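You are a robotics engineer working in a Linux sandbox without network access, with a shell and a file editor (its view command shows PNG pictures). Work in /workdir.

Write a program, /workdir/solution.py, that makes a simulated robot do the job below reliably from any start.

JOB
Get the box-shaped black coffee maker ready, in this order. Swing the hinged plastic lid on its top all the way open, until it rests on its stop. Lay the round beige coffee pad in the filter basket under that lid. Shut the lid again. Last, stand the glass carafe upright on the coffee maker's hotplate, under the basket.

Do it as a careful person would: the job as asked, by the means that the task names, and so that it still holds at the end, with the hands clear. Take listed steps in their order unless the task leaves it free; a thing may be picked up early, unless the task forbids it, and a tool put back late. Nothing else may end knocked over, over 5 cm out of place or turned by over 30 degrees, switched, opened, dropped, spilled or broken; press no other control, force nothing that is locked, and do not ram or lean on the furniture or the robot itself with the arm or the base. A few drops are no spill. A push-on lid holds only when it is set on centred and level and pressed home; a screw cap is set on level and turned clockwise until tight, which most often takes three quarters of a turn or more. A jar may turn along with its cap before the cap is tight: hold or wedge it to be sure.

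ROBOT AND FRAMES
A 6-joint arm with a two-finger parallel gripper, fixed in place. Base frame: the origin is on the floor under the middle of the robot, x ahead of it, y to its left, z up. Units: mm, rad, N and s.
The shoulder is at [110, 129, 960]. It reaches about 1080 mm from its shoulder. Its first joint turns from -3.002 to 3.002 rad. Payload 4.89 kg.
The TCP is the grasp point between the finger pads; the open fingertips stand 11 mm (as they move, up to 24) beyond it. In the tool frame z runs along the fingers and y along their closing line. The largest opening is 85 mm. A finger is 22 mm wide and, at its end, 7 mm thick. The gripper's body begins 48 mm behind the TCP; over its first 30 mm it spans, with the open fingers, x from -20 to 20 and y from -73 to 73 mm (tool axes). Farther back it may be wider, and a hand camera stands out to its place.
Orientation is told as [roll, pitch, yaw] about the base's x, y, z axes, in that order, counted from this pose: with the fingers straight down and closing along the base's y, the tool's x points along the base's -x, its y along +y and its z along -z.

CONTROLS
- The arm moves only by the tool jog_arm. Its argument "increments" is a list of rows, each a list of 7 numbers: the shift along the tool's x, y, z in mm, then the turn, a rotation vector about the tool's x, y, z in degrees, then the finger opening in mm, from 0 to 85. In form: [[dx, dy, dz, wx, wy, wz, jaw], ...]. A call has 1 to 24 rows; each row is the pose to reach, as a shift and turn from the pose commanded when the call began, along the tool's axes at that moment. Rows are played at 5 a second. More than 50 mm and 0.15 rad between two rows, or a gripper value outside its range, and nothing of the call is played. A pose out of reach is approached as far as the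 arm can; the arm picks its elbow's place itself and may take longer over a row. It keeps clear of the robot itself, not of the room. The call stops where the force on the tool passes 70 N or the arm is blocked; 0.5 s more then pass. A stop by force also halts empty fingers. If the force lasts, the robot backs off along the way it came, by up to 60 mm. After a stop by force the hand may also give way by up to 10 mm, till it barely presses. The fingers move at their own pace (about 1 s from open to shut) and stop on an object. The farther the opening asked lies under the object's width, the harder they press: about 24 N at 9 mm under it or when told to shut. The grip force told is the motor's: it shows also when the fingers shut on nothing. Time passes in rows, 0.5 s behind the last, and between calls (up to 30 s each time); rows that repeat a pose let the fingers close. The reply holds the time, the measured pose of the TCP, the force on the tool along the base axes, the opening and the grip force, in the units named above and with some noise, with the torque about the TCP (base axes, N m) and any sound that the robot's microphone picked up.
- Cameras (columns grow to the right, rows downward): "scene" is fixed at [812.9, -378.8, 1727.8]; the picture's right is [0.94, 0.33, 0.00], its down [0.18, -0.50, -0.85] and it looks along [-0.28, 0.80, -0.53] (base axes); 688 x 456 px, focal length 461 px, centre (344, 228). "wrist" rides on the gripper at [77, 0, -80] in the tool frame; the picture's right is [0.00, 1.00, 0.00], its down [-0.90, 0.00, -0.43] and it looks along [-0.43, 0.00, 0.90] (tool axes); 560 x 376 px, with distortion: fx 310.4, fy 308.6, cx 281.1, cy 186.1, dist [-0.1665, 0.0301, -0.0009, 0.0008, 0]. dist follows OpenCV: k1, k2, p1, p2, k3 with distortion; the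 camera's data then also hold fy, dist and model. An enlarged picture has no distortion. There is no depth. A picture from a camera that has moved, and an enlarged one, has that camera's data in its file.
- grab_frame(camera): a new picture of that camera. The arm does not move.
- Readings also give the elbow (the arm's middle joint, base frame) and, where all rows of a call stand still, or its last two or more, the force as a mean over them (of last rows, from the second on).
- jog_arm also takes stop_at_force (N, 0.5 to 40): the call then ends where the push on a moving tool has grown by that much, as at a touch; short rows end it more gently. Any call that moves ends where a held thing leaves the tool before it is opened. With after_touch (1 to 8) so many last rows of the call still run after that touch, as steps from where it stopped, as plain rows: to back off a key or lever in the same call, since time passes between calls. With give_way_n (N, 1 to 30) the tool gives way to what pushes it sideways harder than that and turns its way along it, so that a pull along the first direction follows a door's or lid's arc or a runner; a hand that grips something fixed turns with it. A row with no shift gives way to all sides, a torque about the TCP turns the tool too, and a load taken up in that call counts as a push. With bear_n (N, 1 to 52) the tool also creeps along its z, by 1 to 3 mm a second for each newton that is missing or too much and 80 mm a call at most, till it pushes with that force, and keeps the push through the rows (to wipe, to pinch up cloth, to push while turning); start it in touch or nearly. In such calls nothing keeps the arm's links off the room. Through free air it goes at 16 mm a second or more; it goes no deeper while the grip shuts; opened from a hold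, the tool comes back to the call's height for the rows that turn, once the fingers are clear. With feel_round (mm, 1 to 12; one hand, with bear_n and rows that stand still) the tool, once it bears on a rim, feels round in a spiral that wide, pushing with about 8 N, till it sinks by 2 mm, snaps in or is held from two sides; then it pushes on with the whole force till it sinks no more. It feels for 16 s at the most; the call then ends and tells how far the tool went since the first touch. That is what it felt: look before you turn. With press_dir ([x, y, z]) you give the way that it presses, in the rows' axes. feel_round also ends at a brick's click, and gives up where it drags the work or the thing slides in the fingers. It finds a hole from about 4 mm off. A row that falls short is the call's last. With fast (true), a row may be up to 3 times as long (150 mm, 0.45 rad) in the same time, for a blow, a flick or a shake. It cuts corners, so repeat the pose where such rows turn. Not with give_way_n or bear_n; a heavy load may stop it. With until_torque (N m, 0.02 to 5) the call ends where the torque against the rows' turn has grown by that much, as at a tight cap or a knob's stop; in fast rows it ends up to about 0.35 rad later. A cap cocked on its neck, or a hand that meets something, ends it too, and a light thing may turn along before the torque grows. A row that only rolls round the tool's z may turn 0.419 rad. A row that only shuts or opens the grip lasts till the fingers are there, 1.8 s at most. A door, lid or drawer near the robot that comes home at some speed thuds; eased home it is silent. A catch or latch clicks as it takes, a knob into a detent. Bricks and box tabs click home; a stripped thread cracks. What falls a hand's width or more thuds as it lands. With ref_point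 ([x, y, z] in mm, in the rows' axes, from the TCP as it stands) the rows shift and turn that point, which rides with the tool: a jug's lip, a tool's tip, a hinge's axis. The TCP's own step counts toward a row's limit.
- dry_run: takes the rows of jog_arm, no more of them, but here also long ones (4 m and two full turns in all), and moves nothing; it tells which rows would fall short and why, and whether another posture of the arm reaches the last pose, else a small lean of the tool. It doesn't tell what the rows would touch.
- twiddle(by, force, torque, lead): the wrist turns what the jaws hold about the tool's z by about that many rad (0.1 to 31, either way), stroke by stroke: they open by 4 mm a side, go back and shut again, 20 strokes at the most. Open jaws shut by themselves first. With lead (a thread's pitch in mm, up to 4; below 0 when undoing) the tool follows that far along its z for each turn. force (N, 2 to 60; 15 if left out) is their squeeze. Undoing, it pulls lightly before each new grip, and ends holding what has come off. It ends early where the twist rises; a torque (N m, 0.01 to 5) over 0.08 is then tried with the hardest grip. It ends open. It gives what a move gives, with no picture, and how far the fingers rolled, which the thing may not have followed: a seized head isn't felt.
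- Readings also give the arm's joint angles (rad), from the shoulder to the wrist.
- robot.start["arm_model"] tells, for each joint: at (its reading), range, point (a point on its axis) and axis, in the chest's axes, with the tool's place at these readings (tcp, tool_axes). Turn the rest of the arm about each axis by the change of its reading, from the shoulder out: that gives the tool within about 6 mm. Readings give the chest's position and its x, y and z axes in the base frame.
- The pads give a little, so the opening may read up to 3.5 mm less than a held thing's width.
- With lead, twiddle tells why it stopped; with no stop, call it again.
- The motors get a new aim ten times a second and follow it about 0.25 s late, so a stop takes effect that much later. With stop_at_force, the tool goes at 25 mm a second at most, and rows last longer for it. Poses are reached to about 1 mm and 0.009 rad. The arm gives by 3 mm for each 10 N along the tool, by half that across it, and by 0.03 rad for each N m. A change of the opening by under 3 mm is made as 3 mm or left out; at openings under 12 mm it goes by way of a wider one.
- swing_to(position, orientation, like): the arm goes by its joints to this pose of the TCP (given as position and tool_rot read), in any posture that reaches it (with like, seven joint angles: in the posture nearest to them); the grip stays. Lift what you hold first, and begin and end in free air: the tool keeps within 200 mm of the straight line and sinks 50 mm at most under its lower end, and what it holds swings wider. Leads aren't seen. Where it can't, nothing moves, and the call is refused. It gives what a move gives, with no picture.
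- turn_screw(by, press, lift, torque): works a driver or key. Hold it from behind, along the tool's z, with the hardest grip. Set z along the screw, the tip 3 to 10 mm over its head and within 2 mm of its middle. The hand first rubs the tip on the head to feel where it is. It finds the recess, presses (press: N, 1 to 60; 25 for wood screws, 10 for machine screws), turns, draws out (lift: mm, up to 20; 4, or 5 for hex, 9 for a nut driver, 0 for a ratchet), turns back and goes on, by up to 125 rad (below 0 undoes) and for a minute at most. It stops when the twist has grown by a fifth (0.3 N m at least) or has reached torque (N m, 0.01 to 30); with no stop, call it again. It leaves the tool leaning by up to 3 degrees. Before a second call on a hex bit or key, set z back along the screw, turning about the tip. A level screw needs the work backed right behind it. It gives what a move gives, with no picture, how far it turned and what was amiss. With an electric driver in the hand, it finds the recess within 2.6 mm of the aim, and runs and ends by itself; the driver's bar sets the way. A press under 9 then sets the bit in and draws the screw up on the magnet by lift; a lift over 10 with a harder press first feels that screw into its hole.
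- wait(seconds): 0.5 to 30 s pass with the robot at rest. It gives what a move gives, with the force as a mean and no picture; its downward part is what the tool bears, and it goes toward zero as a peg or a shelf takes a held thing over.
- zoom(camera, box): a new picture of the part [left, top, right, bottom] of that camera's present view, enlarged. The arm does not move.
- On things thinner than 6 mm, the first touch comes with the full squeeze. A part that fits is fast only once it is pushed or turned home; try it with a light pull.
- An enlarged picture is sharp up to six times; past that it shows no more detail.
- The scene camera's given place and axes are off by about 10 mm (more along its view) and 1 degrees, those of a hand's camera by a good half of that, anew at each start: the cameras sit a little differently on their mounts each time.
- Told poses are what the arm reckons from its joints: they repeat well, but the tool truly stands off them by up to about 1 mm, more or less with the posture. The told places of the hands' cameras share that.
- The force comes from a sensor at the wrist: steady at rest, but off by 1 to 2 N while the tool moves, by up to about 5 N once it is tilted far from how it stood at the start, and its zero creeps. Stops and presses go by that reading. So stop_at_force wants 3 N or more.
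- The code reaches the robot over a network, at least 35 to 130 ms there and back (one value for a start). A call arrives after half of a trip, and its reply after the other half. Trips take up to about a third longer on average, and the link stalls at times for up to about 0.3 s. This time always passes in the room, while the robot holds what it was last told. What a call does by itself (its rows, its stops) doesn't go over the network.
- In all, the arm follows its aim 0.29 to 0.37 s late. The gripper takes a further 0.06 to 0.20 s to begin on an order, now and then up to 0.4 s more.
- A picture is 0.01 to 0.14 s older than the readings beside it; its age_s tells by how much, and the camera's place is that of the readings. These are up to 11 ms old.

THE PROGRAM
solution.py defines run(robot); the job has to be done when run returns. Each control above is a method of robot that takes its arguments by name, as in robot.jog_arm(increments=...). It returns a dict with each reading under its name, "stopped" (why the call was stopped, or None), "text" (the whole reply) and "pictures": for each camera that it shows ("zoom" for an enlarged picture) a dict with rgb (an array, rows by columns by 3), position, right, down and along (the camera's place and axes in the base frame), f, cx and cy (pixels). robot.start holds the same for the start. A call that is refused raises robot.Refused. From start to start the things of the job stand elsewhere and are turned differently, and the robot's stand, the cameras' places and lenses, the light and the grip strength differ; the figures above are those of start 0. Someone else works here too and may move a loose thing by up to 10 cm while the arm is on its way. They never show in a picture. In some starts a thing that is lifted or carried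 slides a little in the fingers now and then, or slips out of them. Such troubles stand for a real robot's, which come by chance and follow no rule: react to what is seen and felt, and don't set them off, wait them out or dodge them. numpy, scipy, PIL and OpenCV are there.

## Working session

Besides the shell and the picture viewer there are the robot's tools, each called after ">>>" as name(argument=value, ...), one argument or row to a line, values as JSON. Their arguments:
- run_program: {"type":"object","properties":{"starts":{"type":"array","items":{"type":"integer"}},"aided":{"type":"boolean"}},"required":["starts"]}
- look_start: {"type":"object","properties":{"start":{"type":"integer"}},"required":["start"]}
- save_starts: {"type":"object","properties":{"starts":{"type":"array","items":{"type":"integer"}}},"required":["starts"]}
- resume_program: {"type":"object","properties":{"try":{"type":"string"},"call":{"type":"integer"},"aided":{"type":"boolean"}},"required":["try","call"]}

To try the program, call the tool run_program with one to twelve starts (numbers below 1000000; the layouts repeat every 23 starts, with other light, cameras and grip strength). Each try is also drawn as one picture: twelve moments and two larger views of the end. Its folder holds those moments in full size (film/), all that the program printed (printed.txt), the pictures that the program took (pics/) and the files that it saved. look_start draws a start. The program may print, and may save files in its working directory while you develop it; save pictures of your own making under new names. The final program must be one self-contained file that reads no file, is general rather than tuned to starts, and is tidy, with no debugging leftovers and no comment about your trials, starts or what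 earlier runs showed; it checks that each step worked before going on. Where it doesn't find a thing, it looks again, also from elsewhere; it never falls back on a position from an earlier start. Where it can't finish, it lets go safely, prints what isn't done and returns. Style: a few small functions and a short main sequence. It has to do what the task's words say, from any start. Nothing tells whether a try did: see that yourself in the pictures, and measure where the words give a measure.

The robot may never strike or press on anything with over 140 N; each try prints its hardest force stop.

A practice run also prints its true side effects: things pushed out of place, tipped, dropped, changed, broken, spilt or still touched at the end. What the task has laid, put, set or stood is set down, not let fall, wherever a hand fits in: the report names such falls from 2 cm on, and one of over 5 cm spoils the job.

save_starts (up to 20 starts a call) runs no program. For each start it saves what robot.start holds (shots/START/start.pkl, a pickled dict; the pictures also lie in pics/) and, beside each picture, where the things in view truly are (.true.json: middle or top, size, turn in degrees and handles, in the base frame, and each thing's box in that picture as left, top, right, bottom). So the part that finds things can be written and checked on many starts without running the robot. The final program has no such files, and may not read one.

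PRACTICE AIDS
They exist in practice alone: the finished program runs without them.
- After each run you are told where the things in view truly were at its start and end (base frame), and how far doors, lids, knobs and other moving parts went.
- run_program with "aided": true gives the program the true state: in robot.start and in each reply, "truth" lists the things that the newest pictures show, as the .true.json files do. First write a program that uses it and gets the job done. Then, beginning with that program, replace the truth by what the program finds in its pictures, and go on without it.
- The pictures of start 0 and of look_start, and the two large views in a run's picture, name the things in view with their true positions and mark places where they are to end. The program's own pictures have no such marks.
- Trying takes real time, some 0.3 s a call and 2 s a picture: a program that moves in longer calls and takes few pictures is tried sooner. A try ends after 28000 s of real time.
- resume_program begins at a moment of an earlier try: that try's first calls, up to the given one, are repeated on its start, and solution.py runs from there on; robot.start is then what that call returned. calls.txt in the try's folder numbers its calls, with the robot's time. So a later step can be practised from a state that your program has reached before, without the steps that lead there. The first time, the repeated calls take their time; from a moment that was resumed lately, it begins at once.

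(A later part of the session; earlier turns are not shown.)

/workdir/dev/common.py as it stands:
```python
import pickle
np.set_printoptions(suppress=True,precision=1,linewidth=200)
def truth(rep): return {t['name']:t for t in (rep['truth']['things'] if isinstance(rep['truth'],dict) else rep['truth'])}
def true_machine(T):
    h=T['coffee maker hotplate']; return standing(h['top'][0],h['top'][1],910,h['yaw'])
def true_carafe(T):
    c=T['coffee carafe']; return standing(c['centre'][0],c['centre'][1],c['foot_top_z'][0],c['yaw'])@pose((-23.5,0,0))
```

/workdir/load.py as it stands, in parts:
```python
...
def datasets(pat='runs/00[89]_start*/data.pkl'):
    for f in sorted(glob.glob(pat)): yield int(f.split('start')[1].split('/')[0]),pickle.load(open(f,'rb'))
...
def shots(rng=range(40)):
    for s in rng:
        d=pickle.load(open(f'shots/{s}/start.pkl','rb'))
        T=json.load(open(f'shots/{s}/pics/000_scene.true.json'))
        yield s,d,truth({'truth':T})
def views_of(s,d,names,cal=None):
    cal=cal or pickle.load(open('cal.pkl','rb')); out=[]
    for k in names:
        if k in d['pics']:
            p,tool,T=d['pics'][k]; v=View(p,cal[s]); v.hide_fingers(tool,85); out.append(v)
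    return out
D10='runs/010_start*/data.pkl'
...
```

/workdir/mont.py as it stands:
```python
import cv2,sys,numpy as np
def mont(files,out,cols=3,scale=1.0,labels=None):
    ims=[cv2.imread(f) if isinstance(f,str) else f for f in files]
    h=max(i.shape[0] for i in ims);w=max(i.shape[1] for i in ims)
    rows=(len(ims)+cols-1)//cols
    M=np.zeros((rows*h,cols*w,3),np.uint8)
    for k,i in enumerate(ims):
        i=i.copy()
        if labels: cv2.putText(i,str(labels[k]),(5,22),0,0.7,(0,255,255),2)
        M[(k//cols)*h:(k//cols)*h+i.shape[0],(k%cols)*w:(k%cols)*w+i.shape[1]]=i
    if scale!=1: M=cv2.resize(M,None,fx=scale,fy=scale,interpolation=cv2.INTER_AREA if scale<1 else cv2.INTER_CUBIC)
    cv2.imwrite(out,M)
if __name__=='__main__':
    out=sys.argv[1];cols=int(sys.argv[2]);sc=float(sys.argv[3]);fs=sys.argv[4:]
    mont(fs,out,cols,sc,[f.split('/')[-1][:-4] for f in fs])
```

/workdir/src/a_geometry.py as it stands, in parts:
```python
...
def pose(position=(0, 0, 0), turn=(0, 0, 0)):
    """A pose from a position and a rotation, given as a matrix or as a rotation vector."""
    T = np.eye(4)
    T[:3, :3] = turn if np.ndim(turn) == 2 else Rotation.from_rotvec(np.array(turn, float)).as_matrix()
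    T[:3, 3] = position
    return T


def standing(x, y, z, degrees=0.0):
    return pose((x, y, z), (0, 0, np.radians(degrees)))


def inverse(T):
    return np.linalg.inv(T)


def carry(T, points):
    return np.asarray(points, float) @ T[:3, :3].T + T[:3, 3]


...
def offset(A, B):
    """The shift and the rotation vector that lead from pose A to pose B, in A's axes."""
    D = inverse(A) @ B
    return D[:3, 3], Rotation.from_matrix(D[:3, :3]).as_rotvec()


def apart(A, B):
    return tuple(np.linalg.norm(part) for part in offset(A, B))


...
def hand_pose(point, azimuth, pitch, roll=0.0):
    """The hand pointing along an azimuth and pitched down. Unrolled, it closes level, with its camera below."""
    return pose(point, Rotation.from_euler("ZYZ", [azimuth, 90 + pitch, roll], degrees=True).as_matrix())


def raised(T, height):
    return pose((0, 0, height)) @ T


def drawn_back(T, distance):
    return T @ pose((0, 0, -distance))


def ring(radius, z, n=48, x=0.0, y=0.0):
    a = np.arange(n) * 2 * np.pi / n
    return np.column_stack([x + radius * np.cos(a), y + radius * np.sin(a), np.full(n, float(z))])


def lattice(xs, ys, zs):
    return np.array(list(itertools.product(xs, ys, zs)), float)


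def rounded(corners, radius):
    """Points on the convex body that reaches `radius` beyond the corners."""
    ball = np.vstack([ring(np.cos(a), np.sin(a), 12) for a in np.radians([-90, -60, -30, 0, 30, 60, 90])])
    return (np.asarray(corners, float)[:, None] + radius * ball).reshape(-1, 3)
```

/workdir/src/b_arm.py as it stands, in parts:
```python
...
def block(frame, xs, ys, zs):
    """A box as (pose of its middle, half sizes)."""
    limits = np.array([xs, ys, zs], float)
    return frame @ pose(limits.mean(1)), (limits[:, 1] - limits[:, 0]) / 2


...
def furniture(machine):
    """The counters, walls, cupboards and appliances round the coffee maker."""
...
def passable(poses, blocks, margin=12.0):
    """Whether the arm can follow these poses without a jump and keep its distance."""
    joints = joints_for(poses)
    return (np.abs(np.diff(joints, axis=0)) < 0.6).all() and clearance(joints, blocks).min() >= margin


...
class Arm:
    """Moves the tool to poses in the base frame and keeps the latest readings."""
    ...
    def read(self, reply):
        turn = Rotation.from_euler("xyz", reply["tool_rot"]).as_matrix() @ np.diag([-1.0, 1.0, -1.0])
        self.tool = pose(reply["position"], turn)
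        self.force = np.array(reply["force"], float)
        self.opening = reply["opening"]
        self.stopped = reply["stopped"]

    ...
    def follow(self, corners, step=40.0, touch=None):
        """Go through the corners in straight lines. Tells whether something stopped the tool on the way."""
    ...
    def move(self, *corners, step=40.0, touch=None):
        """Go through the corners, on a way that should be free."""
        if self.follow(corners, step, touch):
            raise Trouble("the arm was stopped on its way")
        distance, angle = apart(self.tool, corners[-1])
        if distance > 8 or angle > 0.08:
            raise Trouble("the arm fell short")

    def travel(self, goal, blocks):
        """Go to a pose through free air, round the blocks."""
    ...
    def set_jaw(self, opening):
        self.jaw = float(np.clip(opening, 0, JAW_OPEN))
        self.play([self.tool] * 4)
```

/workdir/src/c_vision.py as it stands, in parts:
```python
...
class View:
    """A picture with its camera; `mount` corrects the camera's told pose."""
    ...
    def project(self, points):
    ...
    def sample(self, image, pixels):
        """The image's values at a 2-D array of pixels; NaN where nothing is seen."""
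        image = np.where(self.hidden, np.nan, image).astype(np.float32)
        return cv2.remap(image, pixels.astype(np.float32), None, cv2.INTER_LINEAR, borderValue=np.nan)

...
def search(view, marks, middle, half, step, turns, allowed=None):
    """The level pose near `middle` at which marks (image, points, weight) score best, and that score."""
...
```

```bash
cd /workdir; sed -i 's/pose((-23.5,0,0))/pose((-20.9,0,0))/' dev/common.py
cat >> src/d_things.py <<'EOF'


PAD_PARTS = [rounded(np.vstack([ring(28.5, 3, 24), ring(28.5, 13, 24)]), 3)]


def not_beige(view):
    red, green, blue = np.moveaxis(cv2.GaussianBlur(view.rgb, None, 1), -1, 0)
    return -np.log(np.maximum(red + green - 1.3 * blue, 0) + 12)


def pad_marks(view):
    """A beige disc on a darker ground."""
    image = not_beige(view)
    return [(image, np.vstack([ring(24, 16, 12), ring(14, 16, 6)]), -1.0), (image, ring(50, 8, 18), 1.0)]


RIM, BAND = ring(45.5, 112.9, 30), ring(49.5, 92.2, 30)
HANDLE = np.array([[54, 0, 101.6], [83, 0, 100.8], [91.6, 0, 93.7], [92, 0, 40.7], [85.7, 0, 31.8], [60, 0, 26.3]])
CARAFE_PARTS = [np.array([RIM[k], RIM[k - 1], BAND[k], BAND[k - 1]]) for k in range(len(RIM))]
CARAFE_PARTS += [rounded(pair, 6.4) for pair in zip(HANDLE, HANDLE[1:])]


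def graininess(view):
    """High on the speckled counter, low on smooth black plastic."""
    grain = np.abs(view.light - cv2.medianBlur(view.light, 5))
    return view.light + 0.3 * np.log(cv2.GaussianBlur(grain, None, 1.2) + 0.01)


def carafe_marks(view):
    """The carafe's black band and handle, each against what is seen beside it."""
    image = graininess(view)
    image = np.clip(image - cv2.GaussianBlur(image, None, 20), -0.6, 0.15)
    handle = np.vstack([lattice((62, 72, 82), (0,), (101,)), lattice((92,), (0,), (88, 75, 60, 45))])
    beside = np.vstack([handle + (0, 16, 0), handle - (0, 16, 0)])
    return [(image, ring(47, 101, 36), -1.0), (image, ring(28, 101, 18), 0.5), (image, ring(70, 101, 36), 0.5),
            (image, handle, -0.4), (image, beside, 0.4)]
EOF
cat > t.py <<'EOF'
exec(open('load.py').read())
def test(v,M,T):
    def allowed(p):
        x,y,_=np.moveaxis(carry(inverse(M),p),-1,0); return (x>240)&(x<820)&(y<-100)
    out=[]
    for marks,turns,true in ((pad_marks,[0],standing(*T['coffee pad']['centre'])),(carafe_marks,range(0,360,15),true_carafe(T))):
        E,sc=search(v,marks(v),carry(M,(550,-500,0)),550,5,turns,allowed); a,b=offset(true,E)
        u=v.project(true[:3,3]+(0,0,8 if len(turns)==1 else 100)); vis=np.isfinite(v.sample(v.light,u[None,None]))[0,0]
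        out.append(f"{'' if vis else '~'}{np.hypot(*a[:2]):.0f}"+(f"/{np.degrees(b[2]):.0f}" if len(turns)>1 else '')+f":{sc:.2f}")
    return out
for s,d in datasets(D10):
    if s==13: continue
    M=true_machine(d['truth']); t=time.time()
    r=[test(v,M,d['truth']) for v in views_of(s,d,[f'k{k}' for k in range(6)]+['c0','c1'])]
    print(s,'pad',*[a[0] for a in r]); print('  car',*[a[1] for a in r],round(time.time()-t,1))
r=[test(View(d['pictures']['scene']),true_machine(T),T) for s,d,T in shots()]
print('pad',*[a[0] for a in r]); print('  car',*[a[1] for a in r])
EOF
time python3 t.py
```

```text
1 pad 519:2.32 408:1.85 470:2.23 331:2.22 345:2.49 288:1.37 ~486:2.23 ~624:2.21
  car ~426/79:0.34 50/169:0.24 ~495/79:0.33 388/79:0.35 ~403/34:0.41 ~443/79:0.28 3/4:0.64 3/4:0.65 0.8
15 pad 477:2.33 ~421:2.40 283:2.43 ~288:2.25 ~94:2.61 315:1.56 ~742:2.61 ~646:2.36
  car 3/5:0.35 ~226/-115:0.22 ~536/-10:0.31 ~520/-40:0.36 ~529/-40:0.29 ~580/-40:0.27 3/5:0.56 5/5:0.46 0.8
16 pad 676:2.50 521:2.52 496:2.35 391:2.32 307:2.99 158:1.64 534:2.51 339:2.28
  car 3/-2:0.52 3/-2:0.64 3/-2:0.54 7/-2:0.62 3/-2:0.62 3/-2:0.52 3/-2:0.57 3/-2:0.61 0.8
19 pad 531:2.11 288:2.28 502:2.26 349:2.17 355:2.49 348:1.39 669:2.63 439:2.05
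  car 5/-6:0.67 10/9:0.62 5/-6:0.56 5/-6:0.64 5/-6:0.63 5/-6:0.74 5/-6:0.65 8/-6:0.57 0.8
21 pad 417:2.34 318:2.19 421:2.30 227:1.98 301:2.50 394:1.55 642:2.39 387:2.27
  car 3/6:0.53 5/-9:0.53 3/6:0.46 5/6:0.59 3/6:0.54 3/6:0.51 3/6:0.55 3/51:0.44 0.8
22 pad 528:2.67 459:2.12 416:2.59 324:2.36 ~136:3.14 279:1.62 525:2.53 370:2.38
  car 2/-3:0.43 10/-3:0.37 2/-3:0.46 6/162:0.39 ~341/42:0.35 ~396/27:0.33 2/-3:0.54 2/-3:0.57 0.8
3 pad 542:2.45 232:1.99 462:2.43 339:2.30 326:2.52 167:1.58 ~617:2.23 690:2.31
  car 3/-1:0.61 100/-91:0.45 ~4/-1:0.41 ~467/-1:0.27 ~521/-46:0.37 ~533/-121:0.29 3/-1:0.73 7/-1:0.64 0.8
5 pad 493:2.42 416:2.08 457:2.43 319:2.16 413:2.54 364:1.57 ~680:2.34 ~839:2.22
  car ~710/-129:0.31 38/-9:0.35 ~710/-69:0.32 ~607/36:0.32 ~668/-114:0.39 ~684/171:0.27 7/21:0.55 2/6:0.55 0.8
6 pad 654:2.38 348:1.88 232:2.47 97:2.25 224:2.59 490:1.64 14:2.26 ~160:2.22
  car 6/0:0.58 ~37/-30:0.38 6/0:0.42 8/0:0.38 6/0:0.53 6/0:0.73 6/0:0.72 6/0:0.46 0.8
pad 503:1.77 556:1.49 401:1.52 617:1.81 485:2.01 731:1.25 158:1.81 323:2.10 486:1.55 511:2.19 485:1.96 504:1.81 459:2.14 178:1.85 378:1.92 649:1.78 297:1.75 462:1.53 503:2.22 272:1.75 524:1.54 322:1.93 784:1.75 466:2.07 550:1.53 607:1.98 597:1.78 325:1.52 704:1.93 485:1.61 481:1.70 504:1.52 350:2.12 394:1.56 510:1.73 501:2.06 432:2.24 401:1.81 896:1.56 305:2.16
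  car 10/130:0.47 28/4:0.43 38/-1:0.47 32/-1:0.52 4/2:0.45 15/-114:0.40 31/0:0.65 16/-5:0.43 27/-8:0.41 15/1:0.47 17/-7:0.43 13/-10:0.56 15/15:0.40 13/4:0.61 17/-5:0.41 8/5:0.51 12/-2:0.41 11/2:0.43 6/1:0.58 29/9:0.38 17/-5:0.43 5/6:0.39 66/-3:0.49 15/-5:0.38 9/4:0.49 12/-1:0.45 9/-1:0.45 26/2:0.55 13/-84:0.39 10/0:0.57 8/-65:0.45 13/-8:0.40 15/1:0.50 34/8:0.45 12/-70:0.42 20/75:0.40 19/4:0.55 84/-140:0.34 51/5:0.58 18/-2:0.47
real	0m11.706s
user	0m11.227s
sys	0m0.642s
```

```bash
cd /workdir; python3 - <<'EOF'
s=open('src/d_things.py').read()
s=s.replace('''    image = not_beige(view)
    return [(image, np.vstack([ring(24, 16, 12), ring(14, 16, 6)]), -1.0), (image, ring(50, 8, 18), 1.0)]''','''    image = not_beige(view)
    beige = np.clip((np.median(image) - image - 0.45) / 0.25, -1, 1) / 2
    return [(beige, np.vstack([ring(26, 16, 12), ring(18, 16, 6)]), 1.0), (beige, ring(48, 8, 18), -1.0)]''')
open('src/d_things.py','w').write(s)
EOF
python3 t.py | grep pad
```

```text
1 pad 7:0.87 3:0.91 3:0.87 7:0.93 7:0.73 7:0.84 ~769:0.33 ~404:0.33
15 pad 3:0.48 ~55:0.33 3:0.87 ~3:0.45 ~314:0.36 3:0.83 ~593:0.33 ~482:0.36
16 pad 319:0.31 1:0.81 1:0.53 101:0.36 1:0.31 1:0.47 1:0.74 185:0.33
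19 pad 4:0.84 4:0.91 4:0.86 4:0.94 1:0.50 4:0.77 4:0.90 4:0.74
21 pad 7:0.93 5:0.94 7:0.98 7:0.97 7:0.99 7:0.95 7:0.95 7:0.68
22 pad 3:0.55 3:0.61 4:0.75 3:0.56 ~446:0.39 3:0.82 8:0.66 157:0.36
3 pad 5:0.76 5:0.83 5:0.80 5:0.77 5:0.90 5:0.73 ~486:0.36 2:0.34
5 pad 5:0.90 2:0.90 5:0.86 5:0.93 5:0.56 5:0.84 ~944:0.36 ~548:0.33
6 pad 4:0.97 4:0.87 3:0.98 4:0.96 4:0.97 4:0.98 4:0.63 ~4:0.22
pad 456:0.39 461:0.27 510:0.27 36:0.29 6:0.47 265:0.15 29:0.67 186:0.30 32:0.30 10:0.72 167:0.31 20:0.26 12:0.49 8:0.42 19:0.39 379:0.14 273:0.16 12:0.47 14:0.64 33:0.26 181:0.39 7:0.37 687:0.37 280:0.35 12:0.28 270:0.22 15:0.37 21:0.40 8:0.27 14:0.54 11:0.43 272:0.35 11:0.51 31:0.31 12:0.44 19:0.41 20:0.80 59:0.34 40:0.64 179:0.33
```

```bash
cd /workdir; python3 - <<'EOF'
s=open('src/d_things.py').read()
s=s.replace('''    beige = np.clip((np.median(image) - image - 0.45) / 0.25, -1, 1) / 2
''','''    ground = cv2.medianBlur(np.uint8(-40 * image), 101) / -40
    beige = np.clip((ground - image - 0.4) / 0.25, -1, 1) / 2
''')
open('src/d_things.py','w').write(s)
EOF
python3 t.py | grep pad
```

```text
1 pad 7:0.96 3:0.96 3:0.90 2:0.95 3:0.79 3:0.96 ~769:0.33 ~404:0.33
15 pad 3:0.81 ~346:0.33 3:0.98 ~3:0.54 ~314:0.36 3:0.97 ~593:0.33 ~482:0.36
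16 pad 4:0.76 1:0.96 1:0.85 101:0.36 1:0.50 1:0.72 1:0.97 4:0.45
19 pad 4:0.99 4:0.93 4:0.96 4:0.97 1:0.57 4:0.98 4:0.97 6:0.82
21 pad 7:0.98 5:0.92 7:0.98 7:0.97 7:0.99 7:0.98 7:0.99 0:0.91
22 pad 3:0.92 3:0.66 3:0.95 7:0.64 ~7:0.35 3:0.94 3:0.90 10:0.45
3 pad 5:0.97 2:0.88 4:0.88 5:0.96 4:0.98 5:0.99 ~486:0.36 4:0.47
5 pad 5:0.98 2:0.88 2:0.88 5:0.93 5:0.56 5:0.96 ~944:0.34 ~548:0.33
6 pad 4:0.98 4:0.86 3:0.99 4:0.95 4:0.98 4:0.99 4:0.61 ~4:0.21
pad 13:0.95 16:0.96 35:0.96 41:0.94 6:0.97 28:0.87 29:0.98 29:0.93 32:0.95 10:0.97 13:0.95 15:0.94 16:0.97 8:0.97 14:0.96 15:0.98 6:0.93 12:0.98 14:0.96 36:0.95 21:0.96 5:0.98 73:0.87 25:0.94 19:0.91 23:0.97 11:0.94 21:0.97 13:0.88 14:0.95 11:0.95 14:0.98 17:0.92 31:0.92 12:0.96 19:0.94 20:0.98 59:0.96 44:0.93 25:0.94
```

```bash
cd /workdir; cat > dev/e7.py <<'EOF'
def run(robot):
    arm=Arm(robot); T=truth(robot.start); M=true_machine(T)
    def state(tag):
        r=robot.grab_frame(camera='wrist'); c=truth(r).get('coffee carafe') or truth(robot.grab_frame(camera='scene'))['coffee carafe']
        w=robot.wait(seconds=.5)
        print(tag,c['centre'],c['yaw'],'tilt',c['tilt'],c['foot_top_z'],'open',w['opening'],w['finger_force'],w['force'],w['ft_torque']); return true_carafe({'coffee carafe':c})
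    C=true_carafe(T)
    lean=pose(turn=(np.radians(11),0,0))
    grips=[('L45',hand_pose((88,0,94),180,45),35),('L45deep',hand_pose((82,0,90),180,45),35),('L25',hand_pose((88,0,90),180,25),35),('bar25',hand_pose((92,0,68),180,25),35),('L70',hand_pose((82,0,98),180,70),35),('top90',hand_pose((72,0,103),180,90),35),
       ('rim60',pose((0,45,108))@lean@hand_pose((0,0,0),180,60),30),('rim60 no lean',pose((0,45,108))@hand_pose((0,0,0),180,60),30),('rim45',pose((0,45,108))@lean@hand_pose((0,0,0),180,45),30)]
    for name,g,jaw in grips:
        blocks=furniture(M); G=C@g; A=drawn_back(G,70)
        if not passable([A,G,raised(G,60)],blocks): print(name,'no'); continue
        arm.jaw=jaw; arm.travel(A,blocks+[block(C,(-55,102),(-55,55),(0,112))])
        if arm.follow([G],touch=6): print(name,'touched',apart(arm.tool,G),arm.force)
        state(name+' at'); arm.set_jaw(0); state('  shut'); arm.move(raised(G,60),step=15); state('  lifted')
        arm.move(raised(G,60)@pose((0,60,0)),raised(G,60)); state('  shaken')
        arm.follow([raised(G,-3)],touch=6); print('  down',arm.tool[2,3]-G[2,3]); arm.set_jaw(jaw); arm.move(drawn_back(arm.tool,70)); C=state('  left'); C[2,3]=910
EOF
cat src/a_geometry.py src/b_arm.py dev/common.py dev/e7.py > solution.py
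```

```text
(no output)
```

>>> run_program(
  starts=[17],
  aided=true,
)

```text
start 17: the program crashed; ended at 63 s after 45 calls; force stops 0; side effects: none; picture: runs/014_start17/film.png
truly, at the start (base frame, mm): coffee maker lid middle [608.0, 124.0, 1152.0], turned to -0.0 degrees (shut 0.0, open 88.0); coffee pad middle [780.0, -489.0, 918.0], turned -126.0 degrees; coffee carafe middle [670.0, -676.0, 966.0], turned 118.0 degrees; coffee maker hotplate top [583.0, 99.0, 948.0], turned -45.0 degrees; mug middle [567.0, 345.0, 1399.0], turned 135.0 degrees; mug middle [650.0, 283.0, 1399.0], turned 55.0 degrees; mug middle [708.0, 224.0, 1399.0], turned 65.0 degrees; kettle lid middle [457.0, 218.0, 1130.0], turned to -0.0 degrees (shut 0.0, open 82.0); mug middle [773.0, 158.0, 1399.0], turned 23.0 degrees
truly, at the end (base frame, mm): coffee maker lid middle [608.0, 124.0, 1152.0], turned to -0.0 degrees (shut 0.0, open 88.0); coffee carafe middle [718.0, -726.0, 966.0], turned 110.0 degrees; toaster plug middle [1007.0, -689.0, 1165.0], turned -135.0 degrees; toaster cord middle [1082.0, -578.0, 954.0]
truly, parts that move: coffee maker lid turns from 0 (shut) to 88 (open) degrees: -0 at the start, -0 to -0 on the way, -0 at the end; kettle lid turns from 0 (shut) to 82 (open) degrees: -0 at the start, -0 to -0 on the way, -0 at the end; toaster browning dial turns from 0 (shut) to 250 (open) degrees: 100 at the start, 100 to 100 on the way, 100 at the end; crockery cupboard cutlery drawer slides from 0 (shut) to 440 (open) mm: 0 at the start, 0 to 0 on the way, 0 at the end
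L45 at [725.0, -746.0, 966.0] 116.0 tilt 0 [910.0, 1022.0] open 34.7 0.1 [0.7, 0.2, 0.4] [0.01, 0.09, -0.07]
  shut [725.0, -746.0, 966.0] 116.0 tilt 0 [910.0, 1022.0] open 0.0 33.1 [0.8, 0.3, 0.6] [0.01, 0.11, -0.08]
  lifted [725.0, -746.0, 966.0] 116.0 tilt 0 [910.0, 1022.0] open 0.0 32.8 [0.3, 0.3, 0.1] [-0.03, 0.03, -0.03]
  shaken [725.0, -746.0, 966.0] 116.0 tilt 0 [910.0, 1022.0] open 0.0 33.5 [1.3, 0.1, 0.2] [0.01, 0.14, -0.13]
  down -3.2000000000000455
  left [725.0, -746.0, 966.0] 116.0 tilt 0 [910.0, 1022.0] open 34.7 0.0 [1.1, 0.1, 0.5] [0.03, 0.14, -0.11]
L45deep at [725.0, -746.0, 966.0] 116.0 tilt 0 [910.0, 1022.0] open 34.7 0.1 [0.4, 0.6, 0.8] [0.0, 0.09, -0.07]
  shut [725.0, -746.0, 966.0] 117.0 tilt 0 [910.0, 1022.0] open 13.2 41.3 [0.1, 0.9, 0.4] [0.1, 0.06, -0.04]
  lifted [725.0, -746.0, 1026.0] 117.0 tilt 0 [969.0, 1082.0] open 13.7 41.5 [1.4, 0.4, -2.9] [0.07, 0.2, -0.15]
  shaken [726.0, -746.0, 1026.0] 116.0 tilt 0 [970.0, 1082.0] open 13.7 41.8 [0.6, -0.2, -2.6] [0.17, 0.14, -0.05]
  down -0.10000000000002274
  left [725.0, -746.0, 966.0] 117.0 tilt 0 [910.0, 1022.0] open 34.7 0.0 [1.5, -0.3, 0.0] [0.02, 0.16, -0.13]
L25 at [725.0, -746.0, 966.0] 117.0 tilt 0 [910.0, 1022.0] open 34.7 0.1 [2.2, 0.1, 0.4] [0.04, 0.15, -0.26]
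  shut [725.0, -746.0, 966.0] 117.0 tilt 0 [910.0, 1022.0] open 13.7 41.6 [1.3, -0.1, 1.3] [0.14, 0.05, -0.16]
Traceback (most recent call last):
  File "solution.py", line 314, in run
    state(name+' at'); arm.set_jaw(0); state('  shut'); arm.move(raised(G,60),step=15); state('  lifted')
                                                        ~~~~~~~~^^^^^^^^^^^^^^^^^^^^^^
  File "solution.py", line 271, in move
    raise Trouble("the arm was stopped on its way")
<run_path>.Trouble: the arm was stopped on its way
```

```bash
cd /workdir; cat $(ls -d runs/* | tail -1)/printed.txt | head -70
```

```text
L45 at [725.0, -746.0, 966.0] 116.0 tilt 0 [910.0, 1022.0] open 34.7 0.1 [0.7, 0.2, 0.4] [0.01, 0.09, -0.07]
  shut [725.0, -746.0, 966.0] 116.0 tilt 0 [910.0, 1022.0] open 0.0 33.1 [0.8, 0.3, 0.6] [0.01, 0.11, -0.08]
  lifted [725.0, -746.0, 966.0] 116.0 tilt 0 [910.0, 1022.0] open 0.0 32.8 [0.3, 0.3, 0.1] [-0.03, 0.03, -0.03]
  shaken [725.0, -746.0, 966.0] 116.0 tilt 0 [910.0, 1022.0] open 0.0 33.5 [1.3, 0.1, 0.2] [0.01, 0.14, -0.13]
  down -3.2000000000000455
  left [725.0, -746.0, 966.0] 116.0 tilt 0 [910.0, 1022.0] open 34.7 0.0 [1.1, 0.1, 0.5] [0.03, 0.14, -0.11]
L45deep at [725.0, -746.0, 966.0] 116.0 tilt 0 [910.0, 1022.0] open 34.7 0.1 [0.4, 0.6, 0.8] [0.0, 0.09, -0.07]
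  shut [725.0, -746.0, 966.0] 117.0 tilt 0 [910.0, 1022.0] open 13.2 41.3 [0.1, 0.9, 0.4] [0.1, 0.06, -0.04]
  lifted [725.0, -746.0, 1026.0] 117.0 tilt 0 [969.0, 1082.0] open 13.7 41.5 [1.4, 0.4, -2.9] [0.07, 0.2, -0.15]
  shaken [726.0, -746.0, 1026.0] 116.0 tilt 0 [970.0, 1082.0] open 13.7 41.8 [0.6, -0.2, -2.6] [0.17, 0.14, -0.05]
  down -0.10000000000002274
  left [725.0, -746.0, 966.0] 117.0 tilt 0 [910.0, 1022.0] open 34.7 0.0 [1.5, -0.3, 0.0] [0.02, 0.16, -0.13]
L25 at [725.0, -746.0, 966.0] 117.0 tilt 0 [910.0, 1022.0] open 34.7 0.1 [2.2, 0.1, 0.4] [0.04, 0.15, -0.26]
  shut [725.0, -746.0, 966.0] 117.0 tilt 0 [910.0, 1022.0] open 13.7 41.6 [1.3, -0.1, 1.3] [0.14, 0.05, -0.16]
Traceback (most recent call last):
  File "solution.py", line 314, in run
    state(name+' at'); arm.set_jaw(0); state('  shut'); arm.move(raised(G,60),step=15); state('  lifted')
                                                        ~~~~~~~~^^^^^^^^^^^^^^^^^^^^^^
  File "solution.py", line 271, in move
    raise Trouble("the arm was stopped on its way")
<run_path>.Trouble: the arm was stopped on its way
```

```bash
cd /workdir; tail -3 runs/014_start17/calls.txt; ls runs/014_start17/film | tail -3; cat > dev/e8.py <<'EOF'
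def run(robot):
    arm=Arm(robot); arm.jaw=0; print(robot.start['text'])
    r=robot.grab_frame(camera='wrist'); print(truth(r).get('coffee carafe'))
EOF
cat src/a_geometry.py src/b_arm.py dev/common.py dev/e8.py > solution.py
```

```text
43 60.5 s grab_frame
44 61.7 s wait
45 63.3 s jog_arm
09_57s.png
10_63s.png
11_63s.png
```

>>> resume_program(
  try="014_start17",
  call=45,
  aided=true,
)

```text
start 17: the program ran to its end; ended at 63 s after 1 calls; force stops 0; side effects: none; picture: runs/015_start17/film.png
truly, at the start (base frame, mm): coffee maker lid middle [608.0, 124.0, 1152.0], turned to -0.0 degrees (shut 0.0, open 88.0); coffee pad middle [780.0, -489.0, 918.0], turned -126.0 degrees; coffee carafe middle [670.0, -676.0, 966.0], turned 118.0 degrees; coffee maker hotplate top [583.0, 99.0, 948.0], turned -45.0 degrees; mug middle [567.0, 345.0, 1399.0], turned 135.0 degrees; mug middle [650.0, 283.0, 1399.0], turned 55.0 degrees; mug middle [708.0, 224.0, 1399.0], turned 65.0 degrees; kettle lid middle [457.0, 218.0, 1130.0], turned to -0.0 degrees (shut 0.0, open 82.0); mug middle [773.0, 158.0, 1399.0], turned 23.0 degrees
truly, at the end (base frame, mm): coffee maker lid middle [608.0, 124.0, 1152.0], turned to -0.0 degrees (shut 0.0, open 88.0); coffee carafe middle [718.0, -726.0, 966.0], turned 110.0 degrees; toaster plug middle [1007.0, -689.0, 1165.0], turned -135.0 degrees; toaster cord middle [1082.0, -578.0, 954.0]
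truly, parts that move: coffee maker lid turns from 0 (shut) to 88 (open) degrees: -0 at the start, -0 to -0 on the way, -0 at the end; kettle lid turns from 0 (shut) to 82 (open) degrees: -0 at the start, -0 to -0 on the way, -0 at the end; toaster browning dial turns from 0 (shut) to 250 (open) degrees: 100 at the start, 100 to 100 on the way, 100 at the end; crockery cupboard cutlery drawer slides from 0 (shut) to 440 (open) mm: 0 at the start, 0 to 0 on the way, 0 at the end
clock: 63.3
position: [695.1, -686.3, 1060.7]
tool_rot: [0.0, -1.136, -1.101]
force: [1.7, 0.4, 0.0]
ft_torque: [-0.05, 0.1, -0.24]
opening: 0.0
finger_force: 28.7
joint angles: [-0.927, 0.845, 0.0, 1.175, 3.149, 1.728, 0.073]
elbow: [255.9, -250.0, 1242.0]
joints allow a turn about the tool's z of: [2.967, -3.142]
chest position: [-0.0, -0.1, 960.1]
chest axes: [[1.0, 0.0, 0.0], [0.0, 1.0, 0.0], [0.0, 0.0, 1.0]]
stopped in row 5: the held thing left the tool; the commanded pose is now the measured one
{'name': 'coffee carafe', 'centre': [718.0, -726.0, 966.0], 'size': [157.0, 110.0, 112.0], 'yaw': 110.0, 'tilt': 0, 'foot_top_z': [910.0, 1022.0]}
```

```bash
cd /workdir; python3 - <<'EOF'
s=open('dev/e7.py').read()
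s=s.replace("('L45',hand_pose((88,0,94),180,45),35),('L45deep',hand_pose((82,0,90),180,45),35),","('L45deep',hand_pose((82,0,90),180,45),35),")
s=s.replace("state(name+' at'); arm.set_jaw(0); state('  shut'); arm.move(raised(G,60),step=15); state('  lifted')","print(name); arm.set_jaw(0); state('  shut'); arm.follow([raised(G,30)],step=15)")
s=s.replace("arm.move(raised(G,60)@pose((0,60,0)),raised(G,60))","arm.follow([raised(G,30)@pose((0,0,0),(0,0,0))@pose((0,0,0)),pose((60,0,30))@G,raised(G,30)])")
open('dev/e7.py','w').write(s)
EOF
cat src/a_geometry.py src/b_arm.py dev/common.py dev/e7.py > solution.py
```

```text
(no output)
```

>>> run_program(
  starts=[16],
  aided=true,
)

```text
start 16: the program ran to its end; ended at 119 s after 84 calls; force stops 0; side effects: none; picture: runs/016_start16/film.png
truly, at the start (base frame, mm): coffee maker lid middle [442.0, 618.0, 1152.0], turned to -0.0 degrees (shut 0.0, open 88.0); coffee pad middle [983.0, 381.0, 918.0], turned -124.0 degrees; coffee carafe middle [821.0, 274.0, 966.0], turned -103.0 degrees; coffee maker hotplate top [442.0, 582.0, 948.0], turned 0.0 degrees
truly, at the end (base frame, mm): coffee maker lid middle [442.0, 618.0, 1152.0], turned to -0.0 degrees (shut 0.0, open 88.0); coffee pad middle [983.0, 381.0, 918.0], turned -124.0 degrees; coffee carafe middle [938.0, 248.0, 966.0], turned -161.0 degrees; coffee maker hotplate top [442.0, 582.0, 948.0], turned 0.0 degrees; toaster plug middle [1299.0, 325.0, 1165.0], turned -90.0 degrees; toaster browning dial middle [1016.0, 578.0, 948.0], turned to 100.0 degrees (shut 0.0, open 250.0); toaster cord middle [1274.0, 457.0, 954.0]; toaster cancel button middle [991.0, 633.0, 948.0], slid to -0.0 (shut 0.0, open 2.0)
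truly, parts that move: coffee maker lid turns from 0 (shut) to 88 (open) degrees: -0 at the start, -0 to -0 on the way, -0 at the end; crockery cupboard cutlery drawer slides from 0 (shut) to 440 (open) mm: 0 at the start, 0 to 0 on the way, 0 at the end; toaster browning dial turns from 0 (shut) to 250 (open) degrees: 100 at the start, 100 to 100 on the way, 100 at the end; coffee maker power switch turns from 0 (shut) to 50 (open) degrees: -0 at the start, -0 to -0 on the way, -0 at the end; toaster cancel button slides from 0 (shut) to 2 (open) mm: -0 at the start, -0 to -0 on the way, -0 at the end
L45deep
  shut [875.0, 233.0, 966.0] -106.0 tilt 0 [910.0, 1022.0] open 0.0 23.0 [3.6, -3.3, -2.4] [0.55, 0.34, 0.45]
  shaken [900.0, 240.0, 966.0] -106.0 tilt 0 [910.0, 1022.0] open 0.0 23.2 [3.5, -3.3, -2.7] [0.58, 0.34, 0.42]
  down -3.3999999999999773
  left [900.0, 240.0, 966.0] -106.0 tilt 0 [910.0, 1022.0] open 34.8 0.0 [3.4, -2.9, -2.9] [0.56, 0.32, 0.4]
L25
  shut [900.0, 240.0, 966.0] -106.0 tilt 0 [910.0, 1022.0] open 13.2 31.9 [3.5, -5.3, -3.7] [0.73, 0.11, 0.67]
  shaken [901.0, 238.0, 996.0] -107.0 tilt 1 [940.0, 1053.0] open 13.2 32.2 [4.7, -4.7, -5.8] [0.51, 0.3, 0.73]
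  down -0.20000000000004547
  left [901.0, 240.0, 966.0] -107.0 tilt 0 [910.0, 1022.0] open 34.8 0.1 [4.1, -4.4, -3.6] [0.7, 0.21, 0.66]
bar25 no
L70
  shut [900.0, 240.0, 966.0] -107.0 tilt 0 [910.0, 1022.0] open 13.6 31.5 [1.6, -0.8, -0.5] [0.22, 0.25, 0.04]
  shaken [918.0, 228.0, 970.0] -125.0 tilt 9 [901.0, 1039.0] open 0.0 22.1 [2.3, -0.9, 0.0] [0.19, 0.27, 0.12]
  down 32.0
  left [925.0, 233.0, 966.0] -128.0 tilt 0 [910.0, 1022.0] open 34.8 0.0 [1.9, -1.5, -1.0] [0.23, 0.28, 0.11]
top90 no
rim60
  shut [930.0, 234.0, 966.0] -132.0 tilt 0 [910.0, 1022.0] open 6.8 32.0 [2.4, -1.1, -0.1] [0.04, 0.28, 0.2]
  shaken [929.0, 236.0, 997.0] -132.0 tilt 2 [939.0, 1056.0] open 6.8 32.1 [2.9, -0.8, -2.7] [0.03, 0.3, 0.18]
  down -0.20000000000004547
  left [930.0, 236.0, 966.0] -135.0 tilt 0 [910.0, 1022.0] open 30.4 0.1 [3.1, -0.5, -0.4] [0.06, 0.41, 0.16]
rim60 no lean
  shut [929.0, 247.0, 974.0] -142.0 tilt 11 [905.0, 1042.0] open 6.8 32.0 [2.5, -1.7, -0.7] [0.05, 0.21, 0.21]
  shaken [967.0, 247.0, 1003.0] -142.0 tilt 12 [934.0, 1072.0] open 6.8 31.7 [2.9, -1.2, -3.4] [0.1, 0.27, 0.21]
  down 0.20000000000004547
  left [933.0, 250.0, 966.0] -156.0 tilt 0 [910.0, 1022.0] open 30.4 0.1 [3.0, -0.7, -1.0] [0.13, 0.38, 0.19]
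rim45
  shut [937.0, 247.0, 967.0] -159.0 tilt 1 [910.0, 1024.0] open 9.2 32.0 [3.2, -1.7, 2.1] [-0.2, 0.46, 0.18]
  shaken [938.0, 250.0, 997.0] -159.0 tilt 3 [937.0, 1057.0] open 9.2 31.2 [3.8, -0.5, -1.3] [-0.05, 0.51, 0.16]
  down 0.20000000000004547
  left [938.0, 248.0, 966.0] -161.0 tilt 0 [910.0, 1022.0] open 29.6 0.0 [3.5, -0.7, 1.0] [0.04, 0.52, 0.17]
```

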